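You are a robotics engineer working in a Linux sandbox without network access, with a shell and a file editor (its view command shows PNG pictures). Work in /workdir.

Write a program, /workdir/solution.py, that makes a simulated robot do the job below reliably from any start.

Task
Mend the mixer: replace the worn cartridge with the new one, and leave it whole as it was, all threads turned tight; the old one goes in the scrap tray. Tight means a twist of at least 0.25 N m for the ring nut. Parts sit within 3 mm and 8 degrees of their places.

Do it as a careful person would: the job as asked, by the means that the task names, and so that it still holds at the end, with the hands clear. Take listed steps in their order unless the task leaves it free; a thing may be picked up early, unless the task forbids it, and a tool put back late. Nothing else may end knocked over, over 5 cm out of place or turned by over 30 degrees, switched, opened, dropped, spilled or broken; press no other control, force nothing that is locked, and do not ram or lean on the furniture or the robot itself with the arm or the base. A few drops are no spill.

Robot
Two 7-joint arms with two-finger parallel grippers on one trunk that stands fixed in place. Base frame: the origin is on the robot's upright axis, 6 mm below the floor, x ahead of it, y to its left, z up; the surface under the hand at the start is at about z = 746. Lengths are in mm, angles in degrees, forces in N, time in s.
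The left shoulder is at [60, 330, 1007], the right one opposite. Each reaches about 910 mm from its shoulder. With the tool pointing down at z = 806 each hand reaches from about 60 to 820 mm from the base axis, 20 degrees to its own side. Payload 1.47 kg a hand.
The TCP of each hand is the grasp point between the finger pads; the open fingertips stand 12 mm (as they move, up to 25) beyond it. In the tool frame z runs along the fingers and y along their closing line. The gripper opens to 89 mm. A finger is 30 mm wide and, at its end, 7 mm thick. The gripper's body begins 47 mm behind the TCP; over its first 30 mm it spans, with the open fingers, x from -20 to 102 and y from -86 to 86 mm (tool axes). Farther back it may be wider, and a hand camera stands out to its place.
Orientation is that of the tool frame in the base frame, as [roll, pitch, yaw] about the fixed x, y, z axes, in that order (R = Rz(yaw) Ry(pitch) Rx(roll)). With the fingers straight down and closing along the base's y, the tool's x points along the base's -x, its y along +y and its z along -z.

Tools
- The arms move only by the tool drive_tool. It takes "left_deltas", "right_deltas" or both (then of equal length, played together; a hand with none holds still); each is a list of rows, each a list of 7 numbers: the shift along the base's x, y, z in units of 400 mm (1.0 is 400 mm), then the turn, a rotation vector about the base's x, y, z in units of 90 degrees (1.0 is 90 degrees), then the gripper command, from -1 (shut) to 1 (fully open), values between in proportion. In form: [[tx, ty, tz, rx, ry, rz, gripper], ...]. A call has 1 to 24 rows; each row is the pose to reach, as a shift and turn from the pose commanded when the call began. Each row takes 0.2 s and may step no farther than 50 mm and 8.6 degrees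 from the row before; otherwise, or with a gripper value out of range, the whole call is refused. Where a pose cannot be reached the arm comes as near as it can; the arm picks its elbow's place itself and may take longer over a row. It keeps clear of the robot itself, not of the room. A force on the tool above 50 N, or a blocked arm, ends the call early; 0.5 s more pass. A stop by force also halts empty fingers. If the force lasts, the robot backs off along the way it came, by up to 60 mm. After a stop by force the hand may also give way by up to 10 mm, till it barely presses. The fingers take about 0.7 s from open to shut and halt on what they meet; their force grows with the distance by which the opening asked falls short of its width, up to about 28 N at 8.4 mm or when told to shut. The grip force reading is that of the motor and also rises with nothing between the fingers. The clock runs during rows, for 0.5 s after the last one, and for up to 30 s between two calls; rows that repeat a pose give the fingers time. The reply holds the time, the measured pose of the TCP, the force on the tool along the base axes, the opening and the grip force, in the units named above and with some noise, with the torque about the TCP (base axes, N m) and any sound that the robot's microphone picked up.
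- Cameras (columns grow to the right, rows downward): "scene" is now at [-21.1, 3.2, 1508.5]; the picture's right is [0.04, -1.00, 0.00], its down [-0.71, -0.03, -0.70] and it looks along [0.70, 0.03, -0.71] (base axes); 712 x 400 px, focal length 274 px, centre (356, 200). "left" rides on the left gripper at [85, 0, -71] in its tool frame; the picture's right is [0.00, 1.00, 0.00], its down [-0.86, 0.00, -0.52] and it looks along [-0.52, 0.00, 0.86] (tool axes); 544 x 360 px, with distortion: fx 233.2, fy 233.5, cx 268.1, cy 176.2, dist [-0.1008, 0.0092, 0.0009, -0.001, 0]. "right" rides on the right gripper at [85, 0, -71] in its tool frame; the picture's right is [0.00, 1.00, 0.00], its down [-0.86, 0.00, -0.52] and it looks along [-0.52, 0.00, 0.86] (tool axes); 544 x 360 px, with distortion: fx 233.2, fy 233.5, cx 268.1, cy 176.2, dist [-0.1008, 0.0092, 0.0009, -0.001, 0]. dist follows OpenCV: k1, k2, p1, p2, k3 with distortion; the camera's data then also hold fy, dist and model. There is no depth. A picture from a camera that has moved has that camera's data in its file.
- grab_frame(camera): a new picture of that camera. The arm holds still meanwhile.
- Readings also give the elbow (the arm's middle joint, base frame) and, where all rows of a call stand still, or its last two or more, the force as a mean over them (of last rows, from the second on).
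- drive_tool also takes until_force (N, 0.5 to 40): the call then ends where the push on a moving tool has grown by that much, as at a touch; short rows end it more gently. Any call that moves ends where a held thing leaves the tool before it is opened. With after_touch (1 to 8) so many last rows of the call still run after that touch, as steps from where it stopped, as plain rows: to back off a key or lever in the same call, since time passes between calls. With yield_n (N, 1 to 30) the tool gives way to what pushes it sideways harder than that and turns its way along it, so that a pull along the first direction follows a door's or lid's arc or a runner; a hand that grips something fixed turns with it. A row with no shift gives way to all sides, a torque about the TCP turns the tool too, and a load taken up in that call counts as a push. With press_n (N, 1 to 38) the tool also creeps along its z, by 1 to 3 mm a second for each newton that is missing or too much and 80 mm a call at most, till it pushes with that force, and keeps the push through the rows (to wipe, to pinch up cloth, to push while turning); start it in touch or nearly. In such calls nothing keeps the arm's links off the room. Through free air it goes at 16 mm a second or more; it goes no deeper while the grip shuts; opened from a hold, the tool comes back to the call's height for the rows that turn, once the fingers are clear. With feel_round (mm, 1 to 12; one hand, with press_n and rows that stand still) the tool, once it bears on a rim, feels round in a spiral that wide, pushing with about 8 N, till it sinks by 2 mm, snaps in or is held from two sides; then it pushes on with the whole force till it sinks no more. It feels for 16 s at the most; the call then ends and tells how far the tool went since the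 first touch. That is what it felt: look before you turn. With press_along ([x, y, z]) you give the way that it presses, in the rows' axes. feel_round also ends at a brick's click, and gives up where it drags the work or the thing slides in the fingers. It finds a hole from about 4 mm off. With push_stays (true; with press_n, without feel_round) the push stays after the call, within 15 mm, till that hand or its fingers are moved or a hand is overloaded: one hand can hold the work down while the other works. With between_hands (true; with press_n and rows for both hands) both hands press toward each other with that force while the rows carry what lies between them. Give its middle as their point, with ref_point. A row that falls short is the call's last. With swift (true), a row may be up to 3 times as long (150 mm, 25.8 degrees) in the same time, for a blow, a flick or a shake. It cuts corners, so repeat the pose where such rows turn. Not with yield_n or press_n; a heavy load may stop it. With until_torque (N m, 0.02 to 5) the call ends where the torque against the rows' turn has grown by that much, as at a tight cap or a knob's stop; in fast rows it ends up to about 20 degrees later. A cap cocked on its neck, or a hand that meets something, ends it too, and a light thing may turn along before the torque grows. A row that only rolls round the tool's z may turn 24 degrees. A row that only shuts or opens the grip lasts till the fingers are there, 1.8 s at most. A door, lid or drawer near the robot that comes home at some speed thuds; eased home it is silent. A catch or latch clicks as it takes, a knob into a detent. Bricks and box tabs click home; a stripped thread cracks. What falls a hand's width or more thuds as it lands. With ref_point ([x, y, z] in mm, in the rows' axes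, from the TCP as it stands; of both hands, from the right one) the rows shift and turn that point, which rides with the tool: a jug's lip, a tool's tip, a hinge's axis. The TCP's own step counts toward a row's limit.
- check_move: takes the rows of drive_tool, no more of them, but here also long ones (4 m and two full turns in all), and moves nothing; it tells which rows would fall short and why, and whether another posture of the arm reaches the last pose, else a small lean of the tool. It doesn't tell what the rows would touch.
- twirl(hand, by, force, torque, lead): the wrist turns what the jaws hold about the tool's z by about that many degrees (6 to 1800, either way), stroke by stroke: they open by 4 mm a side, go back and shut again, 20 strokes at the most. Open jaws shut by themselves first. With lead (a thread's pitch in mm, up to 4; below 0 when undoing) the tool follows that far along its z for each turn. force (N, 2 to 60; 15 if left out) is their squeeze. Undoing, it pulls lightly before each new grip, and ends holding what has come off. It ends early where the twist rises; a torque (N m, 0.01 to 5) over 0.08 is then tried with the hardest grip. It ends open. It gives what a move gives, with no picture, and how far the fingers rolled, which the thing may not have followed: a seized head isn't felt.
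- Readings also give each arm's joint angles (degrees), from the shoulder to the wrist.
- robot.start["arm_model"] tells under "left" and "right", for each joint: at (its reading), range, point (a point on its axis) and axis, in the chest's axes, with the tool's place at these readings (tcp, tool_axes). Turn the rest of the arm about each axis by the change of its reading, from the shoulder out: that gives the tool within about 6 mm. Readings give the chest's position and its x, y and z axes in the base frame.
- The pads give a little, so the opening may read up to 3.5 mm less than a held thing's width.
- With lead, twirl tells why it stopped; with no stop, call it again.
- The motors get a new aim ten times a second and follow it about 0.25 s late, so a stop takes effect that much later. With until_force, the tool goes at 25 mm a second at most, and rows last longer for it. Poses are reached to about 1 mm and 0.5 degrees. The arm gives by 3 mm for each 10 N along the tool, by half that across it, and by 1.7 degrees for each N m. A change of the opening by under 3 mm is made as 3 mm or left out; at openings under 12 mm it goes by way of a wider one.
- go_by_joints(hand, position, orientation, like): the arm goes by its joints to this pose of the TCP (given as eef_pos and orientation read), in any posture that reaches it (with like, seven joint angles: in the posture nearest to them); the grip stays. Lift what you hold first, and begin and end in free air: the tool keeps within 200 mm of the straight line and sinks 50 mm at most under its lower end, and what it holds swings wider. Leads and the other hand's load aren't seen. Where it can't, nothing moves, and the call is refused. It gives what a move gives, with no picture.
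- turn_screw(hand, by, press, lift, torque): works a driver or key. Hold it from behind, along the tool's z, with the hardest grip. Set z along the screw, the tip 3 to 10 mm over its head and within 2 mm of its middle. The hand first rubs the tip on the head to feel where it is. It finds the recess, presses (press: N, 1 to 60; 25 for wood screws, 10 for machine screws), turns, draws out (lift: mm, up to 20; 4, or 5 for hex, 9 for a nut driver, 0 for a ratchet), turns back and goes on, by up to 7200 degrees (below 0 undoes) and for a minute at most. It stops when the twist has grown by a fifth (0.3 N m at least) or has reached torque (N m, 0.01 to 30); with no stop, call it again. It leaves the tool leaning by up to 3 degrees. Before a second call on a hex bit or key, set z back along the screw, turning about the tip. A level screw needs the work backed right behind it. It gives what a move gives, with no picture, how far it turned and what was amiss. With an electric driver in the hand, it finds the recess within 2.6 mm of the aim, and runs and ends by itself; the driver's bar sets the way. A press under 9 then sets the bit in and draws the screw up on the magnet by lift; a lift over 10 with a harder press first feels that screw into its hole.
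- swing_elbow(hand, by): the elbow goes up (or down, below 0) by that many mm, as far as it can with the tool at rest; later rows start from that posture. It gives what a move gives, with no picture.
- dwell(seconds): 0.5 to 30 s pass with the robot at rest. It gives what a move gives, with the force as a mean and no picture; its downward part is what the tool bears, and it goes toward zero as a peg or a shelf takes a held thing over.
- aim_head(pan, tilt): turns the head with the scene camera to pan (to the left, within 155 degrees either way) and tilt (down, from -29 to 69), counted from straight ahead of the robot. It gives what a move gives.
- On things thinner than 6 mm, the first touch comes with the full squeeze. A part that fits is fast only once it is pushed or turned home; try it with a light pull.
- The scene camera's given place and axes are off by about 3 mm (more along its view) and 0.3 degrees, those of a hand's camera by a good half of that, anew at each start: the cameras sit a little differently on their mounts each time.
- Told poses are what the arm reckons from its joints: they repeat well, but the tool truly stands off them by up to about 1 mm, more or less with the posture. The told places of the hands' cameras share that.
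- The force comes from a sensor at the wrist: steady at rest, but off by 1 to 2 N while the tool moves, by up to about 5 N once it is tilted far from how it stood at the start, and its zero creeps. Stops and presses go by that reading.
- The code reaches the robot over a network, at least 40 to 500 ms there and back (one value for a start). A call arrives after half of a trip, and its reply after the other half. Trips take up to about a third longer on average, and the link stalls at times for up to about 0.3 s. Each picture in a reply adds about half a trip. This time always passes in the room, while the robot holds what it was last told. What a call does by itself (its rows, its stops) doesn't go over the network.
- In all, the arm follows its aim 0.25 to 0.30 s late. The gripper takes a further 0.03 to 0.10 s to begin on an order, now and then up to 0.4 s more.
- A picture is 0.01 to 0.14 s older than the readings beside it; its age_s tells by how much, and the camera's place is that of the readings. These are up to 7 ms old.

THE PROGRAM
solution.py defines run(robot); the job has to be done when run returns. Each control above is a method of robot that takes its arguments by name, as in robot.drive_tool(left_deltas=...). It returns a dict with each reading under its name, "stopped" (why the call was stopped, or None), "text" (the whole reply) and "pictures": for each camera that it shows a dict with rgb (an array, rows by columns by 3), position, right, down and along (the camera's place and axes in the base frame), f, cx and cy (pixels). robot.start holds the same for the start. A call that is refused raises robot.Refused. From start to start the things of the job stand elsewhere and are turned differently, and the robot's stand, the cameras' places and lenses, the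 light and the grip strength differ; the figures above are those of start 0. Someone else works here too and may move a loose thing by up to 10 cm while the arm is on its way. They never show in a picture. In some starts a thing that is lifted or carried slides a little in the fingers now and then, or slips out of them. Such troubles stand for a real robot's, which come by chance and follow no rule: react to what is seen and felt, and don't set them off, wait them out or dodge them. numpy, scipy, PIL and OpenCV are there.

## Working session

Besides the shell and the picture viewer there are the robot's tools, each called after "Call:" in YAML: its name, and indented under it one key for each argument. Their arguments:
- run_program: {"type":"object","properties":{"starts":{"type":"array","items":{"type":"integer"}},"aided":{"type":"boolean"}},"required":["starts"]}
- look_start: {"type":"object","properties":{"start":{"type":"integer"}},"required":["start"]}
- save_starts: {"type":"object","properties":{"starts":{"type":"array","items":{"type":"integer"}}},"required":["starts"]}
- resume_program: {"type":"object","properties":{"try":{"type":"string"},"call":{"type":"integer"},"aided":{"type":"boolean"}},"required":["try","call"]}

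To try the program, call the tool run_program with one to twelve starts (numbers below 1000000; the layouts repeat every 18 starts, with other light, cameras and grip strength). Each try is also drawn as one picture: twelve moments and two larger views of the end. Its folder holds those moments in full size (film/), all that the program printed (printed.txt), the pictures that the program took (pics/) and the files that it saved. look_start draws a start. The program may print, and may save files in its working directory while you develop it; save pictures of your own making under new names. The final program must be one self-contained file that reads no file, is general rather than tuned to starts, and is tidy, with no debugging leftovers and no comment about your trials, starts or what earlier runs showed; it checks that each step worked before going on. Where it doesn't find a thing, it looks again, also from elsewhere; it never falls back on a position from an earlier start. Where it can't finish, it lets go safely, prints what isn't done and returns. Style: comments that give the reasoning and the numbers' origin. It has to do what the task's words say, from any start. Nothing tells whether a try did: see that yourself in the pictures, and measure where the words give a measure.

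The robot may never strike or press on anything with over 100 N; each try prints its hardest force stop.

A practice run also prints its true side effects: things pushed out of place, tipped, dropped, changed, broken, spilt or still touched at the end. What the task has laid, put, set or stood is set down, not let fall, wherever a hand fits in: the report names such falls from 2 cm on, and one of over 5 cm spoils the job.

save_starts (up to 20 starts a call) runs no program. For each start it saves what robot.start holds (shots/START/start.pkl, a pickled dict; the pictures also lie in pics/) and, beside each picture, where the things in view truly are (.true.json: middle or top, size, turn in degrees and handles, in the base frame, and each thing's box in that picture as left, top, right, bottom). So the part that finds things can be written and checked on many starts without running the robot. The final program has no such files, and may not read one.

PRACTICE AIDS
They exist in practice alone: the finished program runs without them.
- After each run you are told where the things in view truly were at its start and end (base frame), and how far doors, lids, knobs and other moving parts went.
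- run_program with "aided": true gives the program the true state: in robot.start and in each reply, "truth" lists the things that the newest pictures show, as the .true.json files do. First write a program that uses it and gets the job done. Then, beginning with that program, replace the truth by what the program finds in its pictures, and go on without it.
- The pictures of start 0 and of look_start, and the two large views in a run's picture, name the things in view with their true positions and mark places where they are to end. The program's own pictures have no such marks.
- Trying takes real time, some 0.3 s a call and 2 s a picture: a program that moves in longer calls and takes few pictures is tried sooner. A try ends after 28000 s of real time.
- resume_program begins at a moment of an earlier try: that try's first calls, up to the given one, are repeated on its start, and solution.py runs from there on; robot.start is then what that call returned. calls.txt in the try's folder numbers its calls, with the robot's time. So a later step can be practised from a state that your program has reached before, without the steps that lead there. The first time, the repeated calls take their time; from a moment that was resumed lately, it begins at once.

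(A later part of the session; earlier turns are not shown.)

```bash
            self.section = cv2.erode(self.section, np.ones((5, 5)))        # lest a wall hide its own contour

    def line(self, start, end):
        """Points along a line, each followed by its tangent."""
        count = max(1, round(norm(end - start) / self.SPACING))
        shares = (np.arange(count)[:, None] + 0.5) / count
        return np.hstack([start + shares * (end - start), np.tile((end - start) / norm(end - start), (count, 1))])

    def rim(self, radius, height):
        """Points round a circle, each followed by its tangent."""
        angles = np.linspace(0, 2 * math.pi, 4 * math.ceil(math.pi / 2 * radius / self.SPACING), endpoint=False)
        cos, sin = np.cos(angles), np.sin(angles)
        return np.column_stack([radius * cos, radius * sin, 0 * cos + height, -sin, cos, 0 * cos])

    def contains(self, points):
        x, y, z = np.moveaxis(points, -1, 0)
        row, column = np.clip(5 * z + 1.5, 0, 799), np.clip(5 * np.hypot(x, y) + 0.5, 0, 399)
        inside = self.section[row.astype(int), column.astype(int)] > 0
        for x0, x1, half, z0, z1, rise in self.blocks:
            level = z - rise * (x - x0) / (x1 - x0)
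            inside |= np.min([x - x0, x1 - x, half - np.abs(y), level - z0, z1 - level], axis=0) > 0.15
        return inside

    def outline(self, pose, view):
        """The creases and the round walls' contours that the view can see: points and their normals in the picture."""
        eye = moved(inv(pose), view.eye)
        pieces = list(self.creases)
        for rim, *walls in self.bends:                                     # a contour where just one wall faces the eye
            sight = eye - rim[:, :3]
            outward = (sight[:, :2] * rim[:, :2]).sum(1) / norm(rim[0, :2])
            faces = [dz * outward > dr * sight[:, 2] for dr, dz in walls]
            pieces.append(rim[faces[0] != faces[1]])
        for (r0, z0), (r1, z1) in zip(self.profile, self.profile[1:]):     # the two lines where the sight grazes a wall
            cos = (r0 + (r1 - r0) * (eye[2] - z0) / (z1 - z0)) / max(norm(eye[:2]), 1e-6) if z1 > z0 else math.inf
            if abs(cos) < 1:
                for angle in math.atan2(eye[1], eye[0]) + math.acos(cos) * np.array(SIDES):
                    way = np.array([math.cos(angle), math.sin(angle)])
                    pieces.append(self.line(at(r0 * way, z0), at(r1 * way, z1)))
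        points, tangents = np.hsplit(np.vstack(pieces), 2)
        sights = (eye - points) / norm(eye - points, axis=1, keepdims=True)
        hidden = self.contains(points[:, None] + self.RAY[:, None] * sights[:, None]).any(1)
        seen = ~hidden & view.shows(moved(pose, points))
        points, ahead = moved(pose, points[seen]), moved(pose, points[seen] + tangents[seen])
        along = view.project(ahead) - view.project(points)
        return points, along[:, ::-1] * [1, -1] / (norm(along, axis=1, keepdims=True) + 1e-9)

    def scores(self, pose, view, shifts):
        """For each shift of the pose: the outline's points on edges of the picture, less the 30 % that clutter gives."""
        points, normals = self.outline(pose, view)
        ways = np.rint(np.arctan2(normals[:, 1], normals[:, 0]) * 12 / math.pi).astype(int) % 12
        hits = view.edge_maps[(ways, *view.index(points + shifts[:, None]))]
        return hits.sum(1, dtype=float) - 0.3 * len(points)

    def misfits(self, pose, view, freedoms, reach):
        """A row for each point of the outline: how many pixels off the best edge within reach is, how sure that edge
        is (0 to 1), and by how many pixels each freedom moves the point toward it."""
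        points, normals = self.outline(pose, view)
        if not len(points):
            return np.zeros((0, 2 + len(freedoms)))
        offsets, pixels = np.arange(-reach, reach + 0.01, 0.125), view.project(points)
        steep = view.steepness(pixels[:, None] + offsets[:, None] * normals[:, None], normals)
        peaks = (steep[:, 1:-1] >= steep[:, :-2]) & (steep[:, 1:-1] > steep[:, 2:])
        worth = peaks * np.maximum(steep[:, 1:-1] - 1.5, 0)
        best = np.argmax(np.sqrt(worth) * np.exp(-(offsets[1:-1] / reach) ** 2), axis=1)
        nudged = np.array([view.project(points + 0.01 * moved(way, points)) for way in freedoms])
        return np.column_stack([offsets[1:-1][best], np.minimum(worth[np.arange(len(best)), best] / 3, 1),
                                100 * ((nudged - pixels) * normals).sum(2).T])

    def fit(self, pose, views, freedoms, reaches=REACHES):
        """Draws the outline onto the nearest edges, by least squares in which far edges count for little.
        Gives the pose and its match: the share of the outline that has an edge within a pixel."""
        freedoms, amounts, start = np.array(freedoms), np.zeros(len(freedoms)), pose
        for reach in reaches:
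            rows = np.vstack([self.misfits(pose, view, freedoms, reach) for view in views])
            gaps, weights, rates = rows[:, 0], rows[:, 1], rows[:, 2:]
            step = np.zeros(len(freedoms))
            for _ in range(5):
                trust = weights / (1 + ((gaps - rates @ step) / (0.3 * reach)) ** 2)
                step = np.linalg.solve(rates.T * trust @ rates + np.eye(len(step)), rates.T @ (trust * gaps) - amounts)
            amounts += step
            pose = expm(np.tensordot(amounts, freedoms, 1)) @ start
        return pose, float((weights * (np.abs(gaps - rates @ step) < 1)).sum() / (len(gaps) + 5))


# The contour of the fully open fingers (30 mm wide, 7 mm thick, 89 mm apart) as their camera sees it, in tool axes.
FINGERS = Shape(lines=[np.multiply(ends, [1, side, 1]) for side in SIDES for ends in (
    ((11, 44.4, 10.4), (-11, 44.4, 10.4)), ((-14.1, 44.4, 5), (-14.1, 44.4, -28)),
    ((15, 46.5, 10.5), (15, 51, 10.5)), ((15, 52, 8), (15, 52, -3)))])


def true_mount(view):
    """The camera sits some mm off its told place on the tool, and the parts have about 1 mm of play.
    The open fingers in its picture show where it is. None if they don't match well."""
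    view.cover = np.zeros_like(view.cover)
    seen, match = FINGERS.fit(view.tool, [view], [slide(6 * axis) for axis in (X, Y, UP)], (12, 9, 6, 4, 3, 2, 2))
    return inv(seen) @ view.camera if match > 0.7 else None


EOF
cat > src/30_things.py <<'EOF'
# -------------------------------------------------------------------------------------------------------------- things

# Hues as the lowest and the highest (log red/green, log blue/green). They are wide, since the outline decides.
SLATE = (-1, 0.08), (-0.02, 1)
BLUE = (-3, 0.25), (-0.05, 3)
YELLOW = (-0.2, -4), (0.6, -0.5)
BRASS = (-0.1, -4), (0.7, -0.3)
RED = (0.35, -1.2), (3, 0.9)
BROWN = (0, -0.9), (0.7, -0.03)
CHROME = (-0.3, -0.1), (0.1, 0.35)

# Matches that make a thing found anywhere, confirmed where it is expected, and worth a second look. Bare wood gives
# about 0.1; chrome mirrors the table, so that half of its contour may not show.
FOUND, CONFIRMED, LIKELY = 0.5, 0.4, 0.3

# The forms, as measured in close pictures and between the fingers, for a lever hub of 40 mm. All parts of the tap
# scale together, so their size is found once, on the whole tap. Spout, handle and lug point along x.
TAP = dict(
    profile=[(0, 3.7), (26, 3.7), (25.6, 40), (24.7, 79.3), (19, 79.3), (19, 95), (0, 95)],
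    blocks=[(-53.1, 53.1, 67.3, 0, 3.7, 0), (24, 114, 12.3, 43, 50.2, 11)])
WHOLE_TAP = dict(
    profile=TAP['profile'][:4] + [(24.7, 102), (23.8, 107), (21, 111), (20, 114.5), (20, 131), (17.4, 138.3),
                                  (6.6, 138.3), (6.6, 138.4), (0, 138.4)],
    blocks=TAP['blocks'] + [(19, 76.7, 9.2, 130.5, 133.5, 7.6)])
LEVER = dict(
    profile=[(0, 0.1), (6.3, 0.1), (6.3, 0), (19.5, 0), (20.1, 17.3), (17.4, 23.8), (6.6, 23.8), (6.6, 23.9),
             (0, 23.9)],
    blocks=[(19, 76.4, 9.3, 16, 18.6, 8)])
DOME = dict(
    profile=[(22.7, 0), (25, 0), (25, 23), (24.3, 27), (20.8, 31), (16, 34.3), (12.2, 34.5), (13.5, 30), (21, 19)])
RING = dict(profile=[(12.5, 0), (16, 0), (16, 7.8), (12.5, 7.8)])
NUT = dict(profile=[(19, 0), (22.3, 0), (22.3, 14.5), (12, 14.5), (12, 12.6), (19, 12.6)])
CARTRIDGE = dict(
    profile=[(0, 0), (16.4, 0), (16.4, 8.3), (16.5, 8.3), (16.5, 35.1), (11.3, 35.1), (11.3, 51.6), (0, 51.6)],
    blocks=[(-4.1, 4.1, 4.1, 51.6, 69.7, 0), (16, 19.2, 2.6, 22.2, 34.2, 0)])
# Of the tray only the rim is drawn, outside and inside, without its rounded corners.
TRAY_RIM, TRAY_FLOOR = 27, 3.5
TRAY = dict(lines=[((side * x, -38, TRAY_RIM), (side * x, 38, TRAY_RIM)) for side in SIDES for x in (62.5, 59)]
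            + [((-52, side * y, TRAY_RIM), (52, side * y, TRAY_RIM)) for side in SIDES for y in (48, 44.5)])


class Thing:
    """Something known by its outline and by the hue of a circle (radius, height) on it.
    headings: those that a search has to try, as far as its symmetry leaves them different."""

    def __init__(self, name, form, hues, circle, headings, scale=1.0):
        self.name, self.hues, self.headings = name, hues, headings
        self.shape = Shape(**form, scale=scale)
        self.circle = self.shape.rim(*np.multiply(circle, scale))[:, :3]
        self.pose = None

    def coloured(self, view):
        return cv2.inRange(view.hues, *np.float32(self.hues)) > 0

    def heights(self, pose=None):
        return moved(self.pose if pose is None else pose, self.shape.points)[:, 2]

    def rests(self):
        """The ways it can stand upright, about the origin."""
        heading = 0 if self.pose is None else heading_of(self.pose)
        return [turn((heading + more) * UP) for more in self.headings]

    def fit(self, pose, views, more=(), reaches=REACHES):
        """Slides and turns it on the table (and in `more` ways). Gives the pose and its match, which counts in full
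        only if 30 % of the circle have the right hue."""
        freedoms = [slide(5 * X), slide(5 * Y), *more]
        if len(self.headings) > 1 or 45 < tilt_of(pose) < 135:
            freedoms.append(swing(8 * UP, place_of(pose)))
        pose, match = self.shape.fit(pose, views, freedoms, reaches)
        share = self.coloured(views[-1])[views[-1].index(moved(pose, self.circle))].mean()
        return pose, match * min(1.0, 0.4 + 2 * share)

    def search(self, view, places, rests):
        """The pose that matches a picture best among these places and ways of resting, and its match."""
        radius, height = self.circle[0, 0], self.circle[0, 2]
        span = int(2.5 * radius * view.focal[0] / max(view.eye[2] - places[0, 2] - height, 80))
        hued = cv2.blur(np.float32(self.coloured(view) & ~view.bare & (view.cover == 0)), (span, span))
        hued[view.cover > 0] = 0
        places = places[hued[view.index(places + height * UP)] > 0.14]     # even a ring on edge fills that much
        # The outline changes with the angle of view, so it is drawn anew for each tile of places.
        tiles = np.unique((places - places[:1])[:, :2] // (40 + 2 * radius), axis=0, return_inverse=True)[1].ravel()
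        guesses = []
        for tile in set(tiles):
            group = places[tiles == tile]
            middle = group.mean(0)
            for rest in rests:
                scores = self.shape.scores(frame(middle) @ rest, view, group - middle)
                guesses.append((scores.max(), frame(group[scores.argmax()]) @ rest))
        guesses.sort(key=lambda guess: -guess[0])
        return max((self.fit(pose, [view]) for _, pose in guesses[:8]), key=lambda find: find[1], default=(None, 0.0))

    def guesses(self, view, places):
        """Poses that it may have, judged by one picture."""
        pose, match = self.search(view, places, self.rests())
        return [pose] if match > LIKELY else []


class Tray(Thing):
    def __init__(self):
        super().__init__('scrap tray', TRAY, YELLOW, (35, 15), range(0, 180, 6))

    def fit(self, pose, views, more=(), reaches=(6, *REACHES)):
        """Its length and its width may each be some percent off the drawing."""
        stretches = [pose @ np.diag(shares) @ inv(pose) for shares in 0.01 * np.eye(4)[:2]]
        pose, match = super().fit(pose, views, [*more, *stretches], reaches)
        return standing(place_of(pose), heading_of(pose)), match

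    def holds(self, part):
        """Whether the part's middle is inside the rim, and no higher than when it stands on the floor."""
        x, y, z = moved(inv(self.pose) @ part.pose, part.tall / 2 * UP)
        return abs(x) < 55 and abs(y) < 40 and z < TRAY_FLOOR + part.tall / 2 + 6


class Part(Thing):
    """A part of the tap. A grip is the tool's pose in the part's axes.

    fixing: what keeps it on the tap: 'snap', 'thread', 'lug' or 'none'
    seat: its foot's height in the tap
    laid: how far over its seat it may stop when it has slid on freely
    width: across the wall that is gripped
    band: how far over its foot the pads begin, so as to miss what is under it
    lean: how far the tool may lean on it at the tap
    pressed_at: the opening at which the fingertips fit its top
    rolls: the turns about its axis at which it can lie on its side
    """

    def __init__(self, name, form, hues, circle, scale, *, fixing, seat, laid, width, band, lean,
                 headings=(0,), pressed_at=0, rolls=(0,)):
        super().__init__(name, form, hues, circle, headings, scale)
        self.seat, self.laid, self.width, self.band = np.multiply([seat, laid, width, band], scale)
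        self.fixing, self.lean, self.pressed_at, self.rolls = fixing, lean, pressed_at, rolls
        (self.radius, self.crown), self.tall = self.shape.profile.max(0), self.shape.points[:, 2].max()
        self.span = 2 * self.radius + 12                                   # the opening that clears it by 6 mm a side
        self.lying = frame((self.band, 0, self.radius)) @ turn(-90 * Y)
        self.upturned = raised(turn(180 * X), self.crown)
        self.home = self.grip = None

    def guesses(self, view, places):
        """It may have fallen on another face, or back on the tap. A plain ring is the same either way up, and a
        cartridge doesn't stand on its stem."""
        finds = [self.search(view, places, [turn(heading * UP) @ self.lying @ turn(roll * UP)
                                            for heading in range(0, 360, 9) for roll in self.rolls])]
        if self.fixing in ('snap', 'thread'):
            finds.append(self.search(view, places, [rest @ self.upturned for rest in self.rests()]))
        if self.pose is not None and apart(self.pose, self.home) < 80:
            finds.append(self.search(view, place_of(self.home) + np.outer(np.arange(45), UP), self.rests()))
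        return super().guesses(view, places) + [pose for pose, match in finds if match > LIKELY]

    def grip_from(self, side, lean, band):
        """The grip that has the pads' lowest corner at the height `band`. The more the tool leans, the nearer that
        corner comes to the axis (upright: half a finger's width), so that the pads still cover the wall's middle."""
        tool, sign = tool_pose((0, 0, 0), 0, lean), math.copysign(1, lean)
        corner = moved(tool, (-15 * sign, 0, tip_reach(self.width)))
        out = sign * np.interp(abs(lean), (5, 30, 62, 90), (-15, -7, -1.5, 12))
        return turn(side * UP) @ frame((out, 0, band) - corner) @ tool

    def fingers(self, grip):
        return moved(grip, gripper_points(round(self.width)))

    def leaves_foot_free(self, grip):
        return self.fingers(grip)[:, 2].min() > self.band - 4

    def clears_ground(self, grip, pose):
        return self.fingers(pose @ grip)[:, 2].min() > self.heights(pose).min() + 0.5

    @cached_property
    def all_grips(self):
        """Grips with a cost: the usual one from the top, one from the foot and one 10 mm up the wall. A part that lies
        is stood up by the leans of 28 and 62 degrees, which add up to a right angle."""
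        kinds = [(0, np.eye(4), self.band), (20, self.upturned, self.crown - 11)]
        if self.tall > 20:
            kinds.append((25, np.eye(4), 10))
        leans = {sign * lean for sign in SIDES for lean in (0, 5, 10, 15, 20, 28, 40, 62, 90)}
        grips = [(cost, end @ self.grip_from(side, lean, band))
                 for cost, end, band in kinds for side in range(0, 360, 10) for lean in leans]
        return [(cost, grip) for cost, grip in grips
                if not gripper_meets(moved(inv(grip), self.shape.points), self.span - 3)]

    def grips(self, from_tap, to_tap):
        """Those that serve at the tap, if it comes from there or goes there. To unscrew, the tool stands upright."""
        if not from_tap and not to_tap:
            return self.all_grips
        lean = 0 if from_tap and self.fixing == 'thread' else self.lean
        return [(cost, grip) for cost, grip in self.all_grips
                if tilt_of(grip) > 179 - lean and self.leaves_foot_free(grip)]

    def second_grips(self, first):
        """Usual, upright grips that leave room for another hand, which holds the part by the grip `first`."""
        fingers = self.fingers(first)
        return [grip for cost, grip in self.all_grips
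                if not cost and tilt_of(grip) > 179 and not gripper_meets(moved(inv(grip), fingers), self.width, 3.5)]

    @cached_property
    def passing_grips(self):
        """Grips from the foot or the side, out of which the other hand can take it by the top."""
        return [(cost, grip) for cost, grip in self.all_grips if tilt_of(grip) < 91 and self.second_grips(grip)]


class Cartridge(Part):
    """It is held by its neck, and its lug has to enter the slot on the spout's side of the tap."""

    def __init__(self, name, hues, scale):
        super().__init__(name, CARTRIDGE, hues, (12, 30), scale, fixing='lug', seat=59.2, laid=33.5,
                         width=22.9, band=38.3, lean=20, headings=range(0, 90, 15), rolls=(0, 45))

    def fit(self, pose, views, more=(), reaches=REACHES):
        """It may have rolled any way, and the square stem matches at each quarter turn: the lug tells, if it shows."""
        pose, _ = super().fit(pose, views, more, reaches)
        lying = tilt_of(pose) > 45
        spins = [pose @ turn(angle * UP) for angle in range(0, 360, 10 if lying else 90)]
        scores = np.array([sum(self.shape.scores(spun, view, np.zeros((1, 3)))[0] for view in views) for spun in spins])
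        pose = spins[scores.argmax() if scores.max() > scores[0] + 3 else 0]
        roll = [swing(8 * pose[:3, 2], place_of(pose))] if lying else []
        return super().fit(pose, views, [*more, *roll], (3, 2, 1.5))

    def grips(self, from_tap, to_tap):
        """Steep grips go on its body: the neck is shorter than a pad is wide. On its way into the tap the camera has
        to see the lug, which a finger hides from 55 degrees on."""
        grips = [(cost, grip, abs(heading_of(grip)) if to_tap else 0)
                 for cost, grip in super().grips(from_tap, to_tap) if cost or tilt_of(grip) > 145]
        return [(cost + 0.2 * aside, grip) for cost, grip, aside in grips if aside < 55]


def make_parts(scale):
    return (Part('lever', LEVER, CHROME, (12, 22), scale, fixing='snap', seat=114.5, laid=5,
                 width=40.0, band=2.5, lean=15, headings=range(0, 360, 5), rolls=(-98, 98)),
            Part('dome', DOME, CHROME, (18, 31), scale, fixing='snap', seat=79.3, laid=5,
                 width=49.3, band=2.5, lean=15, pressed_at=22),
            Part('stop ring', RING, RED, (14, 6), scale, fixing='none', seat=99.3, laid=3,
                 width=31.2, band=1.0, lean=5),
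            Part('ring nut', NUT, BRASS, (17, 13), scale, fixing='thread', seat=85.0, laid=7.5,
                 width=44.0, band=1.8, lean=10),
            Cartridge('worn cartridge', BROWN, scale),
            Cartridge('new cartridge', BLUE, scale))


class Table:
    """A map of all that the arms reach in front of the robot: where the table is bare, and how high things stand."""

    CELL, CORNER, CELLS = 3.0, np.array([280.0, -660.0]), (270, 440)

    def __init__(self):
        self.level = 746.0                    # the task's figure, good to about 10 mm till the tap is measured
        self.known = np.zeros(self.CELLS, np.uint8)
        self.things = []

    def places(self, where):
        cells = np.argwhere(where)
        if not len(cells):
            raise Trouble('no free table is to be seen')
        return np.column_stack([self.CORNER + self.CELL * cells, np.full(len(cells), self.level)])

    def index(self, points):
        cells = np.clip(np.rint((points[..., :2] - self.CORNER) / self.CELL).astype(int), 0, np.subtract(self.CELLS, 1))
        return cells[..., 0], cells[..., 1]

    def distance_from(self, where):
        return self.CELL * cv2.distanceTransform(np.uint8(where == 0), cv2.DIST_L2, 5)

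    def chart(self, views):
        """A cell is bare if any view shows it so; the others may have had something in the way."""
        places = self.places(np.ones(self.CELLS))
        bare = np.any([view.bare[view.index(places)] for view in views], axis=0)
        self.known = cv2.morphologyEx(np.uint8(bare.reshape(self.CELLS)), cv2.MORPH_CLOSE, np.ones((5, 5)))

    def top(self, unseen=70):
        """The places where something may stand: known ones, and those up to `unseen` mm from them (a thing hides its
        own place, the tray by half its length)."""
        return self.places(self.distance_from(self.known) < unseen)

    def enter(self, thing):
        """What a found thing and 12 mm of shadow cover is no longer unknown."""
        self.things.append(thing)
        hull = cv2.convexHull(np.int32(np.column_stack(self.index(moved(thing.pose, thing.shape.points))[::-1])))
        self.known |= self.distance_from(cv2.fillConvexPoly(np.zeros_like(self.known), hull, 1)) < 12

    def relief(self, without=()):
        """Heights over the table, a cell too wide and too high. What is unknown is taken to rise away from the robot
        as the instruction card does: at 70 degrees, to 270 mm."""
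        heights = np.zeros(self.CELLS, np.float32)
        for row in range(1, self.CELLS[0]):
            heights[row] = np.where(self.known[row], 0, np.minimum(heights[row - 1] + 2.75 * self.CELL, 270))
        for thing in self.things:
            if thing not in without:
                points, edges = moved(thing.pose, thing.shape.points), np.zeros_like(heights)
                np.maximum.at(edges, self.index(points), points[:, 2] - self.level + self.CELL)
                heights = np.maximum(heights, cv2.morphologyEx(edges, cv2.MORPH_CLOSE, disc(11)))
        return cv2.dilate(heights, disc(3))

    def clearance(self, points, relief):
        return (points[:, 2] - self.level - relief[self.index(points)]).min()


EOF
cat > src/40_hand.py <<'EOF'
# ---------------------------------------------------------------------------------------------------------------- arms

WIDE = 89.0           # the gripper's full opening
TOUCH = 3.0           # the least push that stands out from the 1 to 2 N by which the reading is off in motion


def gripper_boxes(opening):
    """Half of the tool in its own axes, from its told sizes: two corners and a mesh width for each box."""
    half, tip = opening / 2, tip_reach(opening)
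    return [((-15, half, tip - 14), (15, half + 8, tip), 7),               # fingertip
            ((-15, half, tip - 42), (15, half + 12, tip - 14), 8),         # finger
            ((-18, half, tip - 62), (18, half + 24, tip - 42), 10),        # knuckle
            ((-24, 0, -77), (24, 54 + 0.75 * half, -45), 10),              # body and links
            ((20, 0, -100), (106, 28, -44), 13),                           # camera
            ((-45, 0, -300), (45, 55, -77), 20)]                           # wrist


@cache
def gripper_points(opening):
    points = []
    for low, high, step in gripper_boxes(opening):
        points += itertools.product(*(np.linspace(a, b, math.ceil((b - a) / step) + 1) for a, b in zip(low, high)))
    return np.vstack([points, np.multiply(points, [1, -1, 1])])


def gripper_meets(points, opening, margin=1.0):
    folded = np.column_stack([points[:, 0], np.abs(points[:, 1]), points[:, 2]])
    return any(((folded + margin > low) & (folded - margin < high)).all(1).any()
               for low, high, _ in gripper_boxes(opening))


Wrist = collections.namedtuple('Wrist', 'bend side roll')


class Hand:
    """One arm: its last readings, its reach, its camera and its moves."""

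    # From the arm model: the two long links, the angle at which the forearm's axis is cranked off its link, and the
    # way from the wrist sideways and then along the tool to the TCP.
    UPPER_ARM, FOREARM, CRANK, WRIST_SIDE, WRIST_BACK = 297.7, 351.2, 12.7, 76.0, 247.0

    def __init__(self, robot, side):
        self.robot, self.side, self.sign = robot, side, 1 if side == 'left' else -1
        self.shoulder = np.add(robot.start['arm_model'][side]['point'][0], robot.start['chest position'])
        self.rest = tool_pose((330, 400 * self.sign, 1050), 0)             # before its shoulder, clear of the other arm
        self.opening, self.told = WIDE, ''
        self.load = self.mount = self.rest_joints = None
        self.note(robot.start)
        self.idle_force = self.force
        self.told_mount = inv(self.pose) @ camera_pose(robot.start['pictures'][side])

    def note(self, reply):
        """Takes in a reply. Fingers that shut to less than a cartridge's stem (8 mm) have lost their load."""
        def read(name):
            return np.array(reply[f'{self.side}_{name}'], float)

        self.pose = frame(read('eef_pos'), Rotation.from_euler('xyz', read('orientation'), degrees=True).as_matrix())
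        self.force, self.width, self.joints = read('wrist_force'), float(read('grip_width')), read('joint angles')
        self.stopped = reply['stopped']
        self.told += reply['text']
        if self.load and self.width < 5:
            self.load.pose = self.pose @ inv(self.load.grip)
            self.load = None
            raise Lost

    def look(self):
        picture = self.robot.grab_frame(camera=self.side)['pictures'][self.side]
        tool = camera_pose(picture) @ inv(self.told_mount)
        if self.mount is None and self.width > WIDE - 1:
            self.mount = true_mount(View(picture, tool, self.told_mount, self.width))
        return View(picture, tool, self.told_mount if self.mount is None else self.mount, self.width)

    def points(self, opening=0):
        """The tool, opened at least so far, and what it carries, in the tool's axes."""
        points = gripper_points(round(max(self.width, opening)))
        return np.vstack([points, moved(inv(self.load.grip), self.load.shape.points)]) if self.load else points

    def spare_reach(self, pose):
        """How many mm the arm has left before it is stretched."""
        along = pose[:3, 2]
        flange = place_of(pose) - self.WRIST_BACK * along - self.shoulder
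        axial = flange @ along
        return self.UPPER_ARM + self.FOREARM - math.hypot(axial, norm(flange - axial * along) - self.WRIST_SIDE)

    def within_reach(self, pose):
        """Leans the tool away from the shoulder, degree by degree, till twice the arm model's error of 6 mm is to
        spare: a stretched elbow may snap through and stick."""
        across = np.cross(place_of(pose) - self.shoulder, UP)
        for _ in range(50):
            if self.spare_reach(pose) < 12:
                pose = turn(across / norm(across), place_of(pose)) @ pose
        return pose

    def wrist(self, pose):
        """With the elbow up: how far the wrist is bent and to which side, and the last joint's angle."""
        along = pose[:3, 2]
        flange = wrist = place_of(pose) - self.WRIST_BACK * along - self.shoulder
        for _ in range(3):
            span = min(norm(wrist), self.UPPER_ARM + self.FOREARM - 1)
            pitch = (math.asin(wrist[2] / norm(wrist)) - math.radians(self.CRANK)
                     - math.acos((span ** 2 + self.FOREARM ** 2 - self.UPPER_ARM ** 2) / (2 * span * self.FOREARM)))
            outward = at(wrist, 0) / norm(wrist[:2])
            forearm = math.cos(pitch) * outward + math.sin(pitch) * UP
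            link = forearm - (forearm @ along) * along
            wrist = flange - self.WRIST_SIDE * link / norm(link)
        down = along @ (math.sin(pitch) * outward - math.cos(pitch) * UP)
        aside = outward[0] * along[1] - outward[1] * along[0]
        return Wrist(math.degrees(math.acos(forearm @ along)), bearing((down, aside)), bearing(link @ pose[:3, :2]))

    def twisted(self):
        """Whether the elbow has snapped through (it is straight at 22 degrees) or the wrist has flipped, so that
        planned poses are out of reach."""
        return self.joints[3] < 24 or abs(self.sign * self.joints[6] - self.wrist(self.pose).roll) > 80

    def line(self, start, end, step):
        """Poses from start to end, at most `step` mm and 7.5 degrees (a row may turn 8.6) apart. They roll the way
        that keeps the last joint inside its range."""
        tilt = swing_between(start[:3, 2], end[:3, 2])
        roll, shift = -heading_of(inv(turn(tilt) @ start) @ end), place_of(end) - place_of(start)
        if abs(roll) > 20:
            sweep = wrap(bearing(place_of(end) - self.shoulder) - bearing(place_of(start) - self.shoulder))
            roll -= 360 * round((self.sign * self.joints[6] + roll - sweep - self.wrist(end).roll) / 360)
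        count = max(1, math.ceil(norm(shift) / step), math.ceil(math.hypot(roll, norm(tilt)) / 7.5))
        return [frame(place_of(start) + share * shift, (turn(share * tilt) @ start @ turn(-share * roll * UP))[:3, :3])
                for share in np.arange(1, count + 1) / count]

    def drive(self, poses, **options):
        """A row for each pose, in drive_tool's units and 24 to a call. False if they were stopped."""
        start = self.pose
        for first in range(0, len(poses), 24):
            chunk = poses[first:first + 24]
            rows = [np.r_[(place_of(pose) - place_of(start)) / 400, rotvec_of(pose @ inv(start)) / 90,
                          2 * self.opening / WIDE - 1].tolist() for pose in chunk]
            self.note(self.robot.drive_tool(**{f'{self.side}_deltas': rows}, **options))
            if self.stopped:
                if self.load and 'left the tool' in self.stopped:          # let the fingers show whether it is gone
                    self.open_to(0)
                return False
            start = chunk[-1]
        return True

    def go(self, pose, step=20.0):
        return self.drive(self.line(self.pose, pose, step))

    def open_to(self, opening):
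        self.opening = float(np.clip(opening, 0, WIDE))
        self.drive([self.pose])

    def settle(self, pose, within=0.35):
        """Creeps to a pose; False if something keeps it well off. A move ends up to 1 mm off as the joints stick, so
        small errors are taken up in part only, lest the tool hunt to and fro."""
        for _ in range(5):
            off, askew = place_of(pose) - place_of(self.pose), rotvec_of(pose @ inv(self.pose))
            error = max(norm(off * [1, 1, 0.5]), 0.7 * norm(askew))        # a degree is 0.7 mm at a cartridge's foot
            nudge = frame(0.75 * off) @ turn(0.75 * askew, place_of(self.pose)) @ self.pose
            poses = self.line(self.pose, pose, 5) if error > 2 else [nudge]
            if error < within or not self.drive(poses, until_force=TOUCH + 1):
                break
        return norm(place_of(pose) - place_of(self.pose)) < 2.5

    def sink(self, depth, beyond=0.0):
        """Goes down by `depth`, and slowly by `beyond` more, till something is felt. True if it was."""
        slow = raised(self.pose, -max(depth - 4, 0) if beyond else -depth)
        poses = self.line(self.pose, slow, 4) + self.line(slow, raised(self.pose, -depth - beyond), 1.5)
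        return not self.drive(poses, until_force=TOUCH)

    def strain(self, way, limit, done):
        """Pulls (way 1) or pushes (-1) along the vertical till done(mm gone, load) or the load passes `limit`.
        The arm is a spring: a step of 3 mm adds about 4 N. Under load it also sags sideways, which would jam the part,
        so each step takes out the side force (by the told give of 0.15 mm a newton) and some of the drift."""
        start, shifted, turned = self.pose, np.zeros(3), np.zeros(3)
        for count in range(45):
            force, gone = self.force - self.idle_force, place_of(self.pose) - place_of(start)
            finished = done(way * gone[2], -way * force[2])
            if finished or -way * force[2] > limit or (count and self.stopped):
                break
            shift, tilt = at(0.15 * force - 0.4 * gone, 3 * way), 0.4 * rotvec_of(start @ inv(self.pose))
            shifted, turned = shifted + shift, turned + tilt
            self.go(frame(shift) @ turn(tilt, place_of(self.pose)) @ self.pose, step=1.6)
        if not self.stopped:                                               # take back what the tool hasn't followed
            self.go(frame(gone[2] * UP - shifted) @ turn(-turned, place_of(self.pose)) @ self.pose, step=6)
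        return finished

    def pull_free(self, limit):
        """True once the tool has risen by more than the pads give and nothing holds it back."""
        return self.strain(1, limit, lambda gone, load: gone > 4 and load < 2)

    def twirl(self, **arguments):
        self.told = ''
        self.note(self.robot.twirl(hand=self.side, **arguments))


EOF
grep -rn "stopped" dev/aided1.py old/hand1.py dev/base.py | head -8
```

```text
dev/aided1.py:124:                if L.said('stopped'): break
old/hand1.py:101:        """Play (shift, rotation matrix) rows, given from the present pose. False if they were stopped."""
old/hand1.py:110:            if self.reply['stopped']:
old/hand1.py:158:        return bool(self.reply['stopped'])
dev/base.py:39:            if s.r['stopped']: break
```

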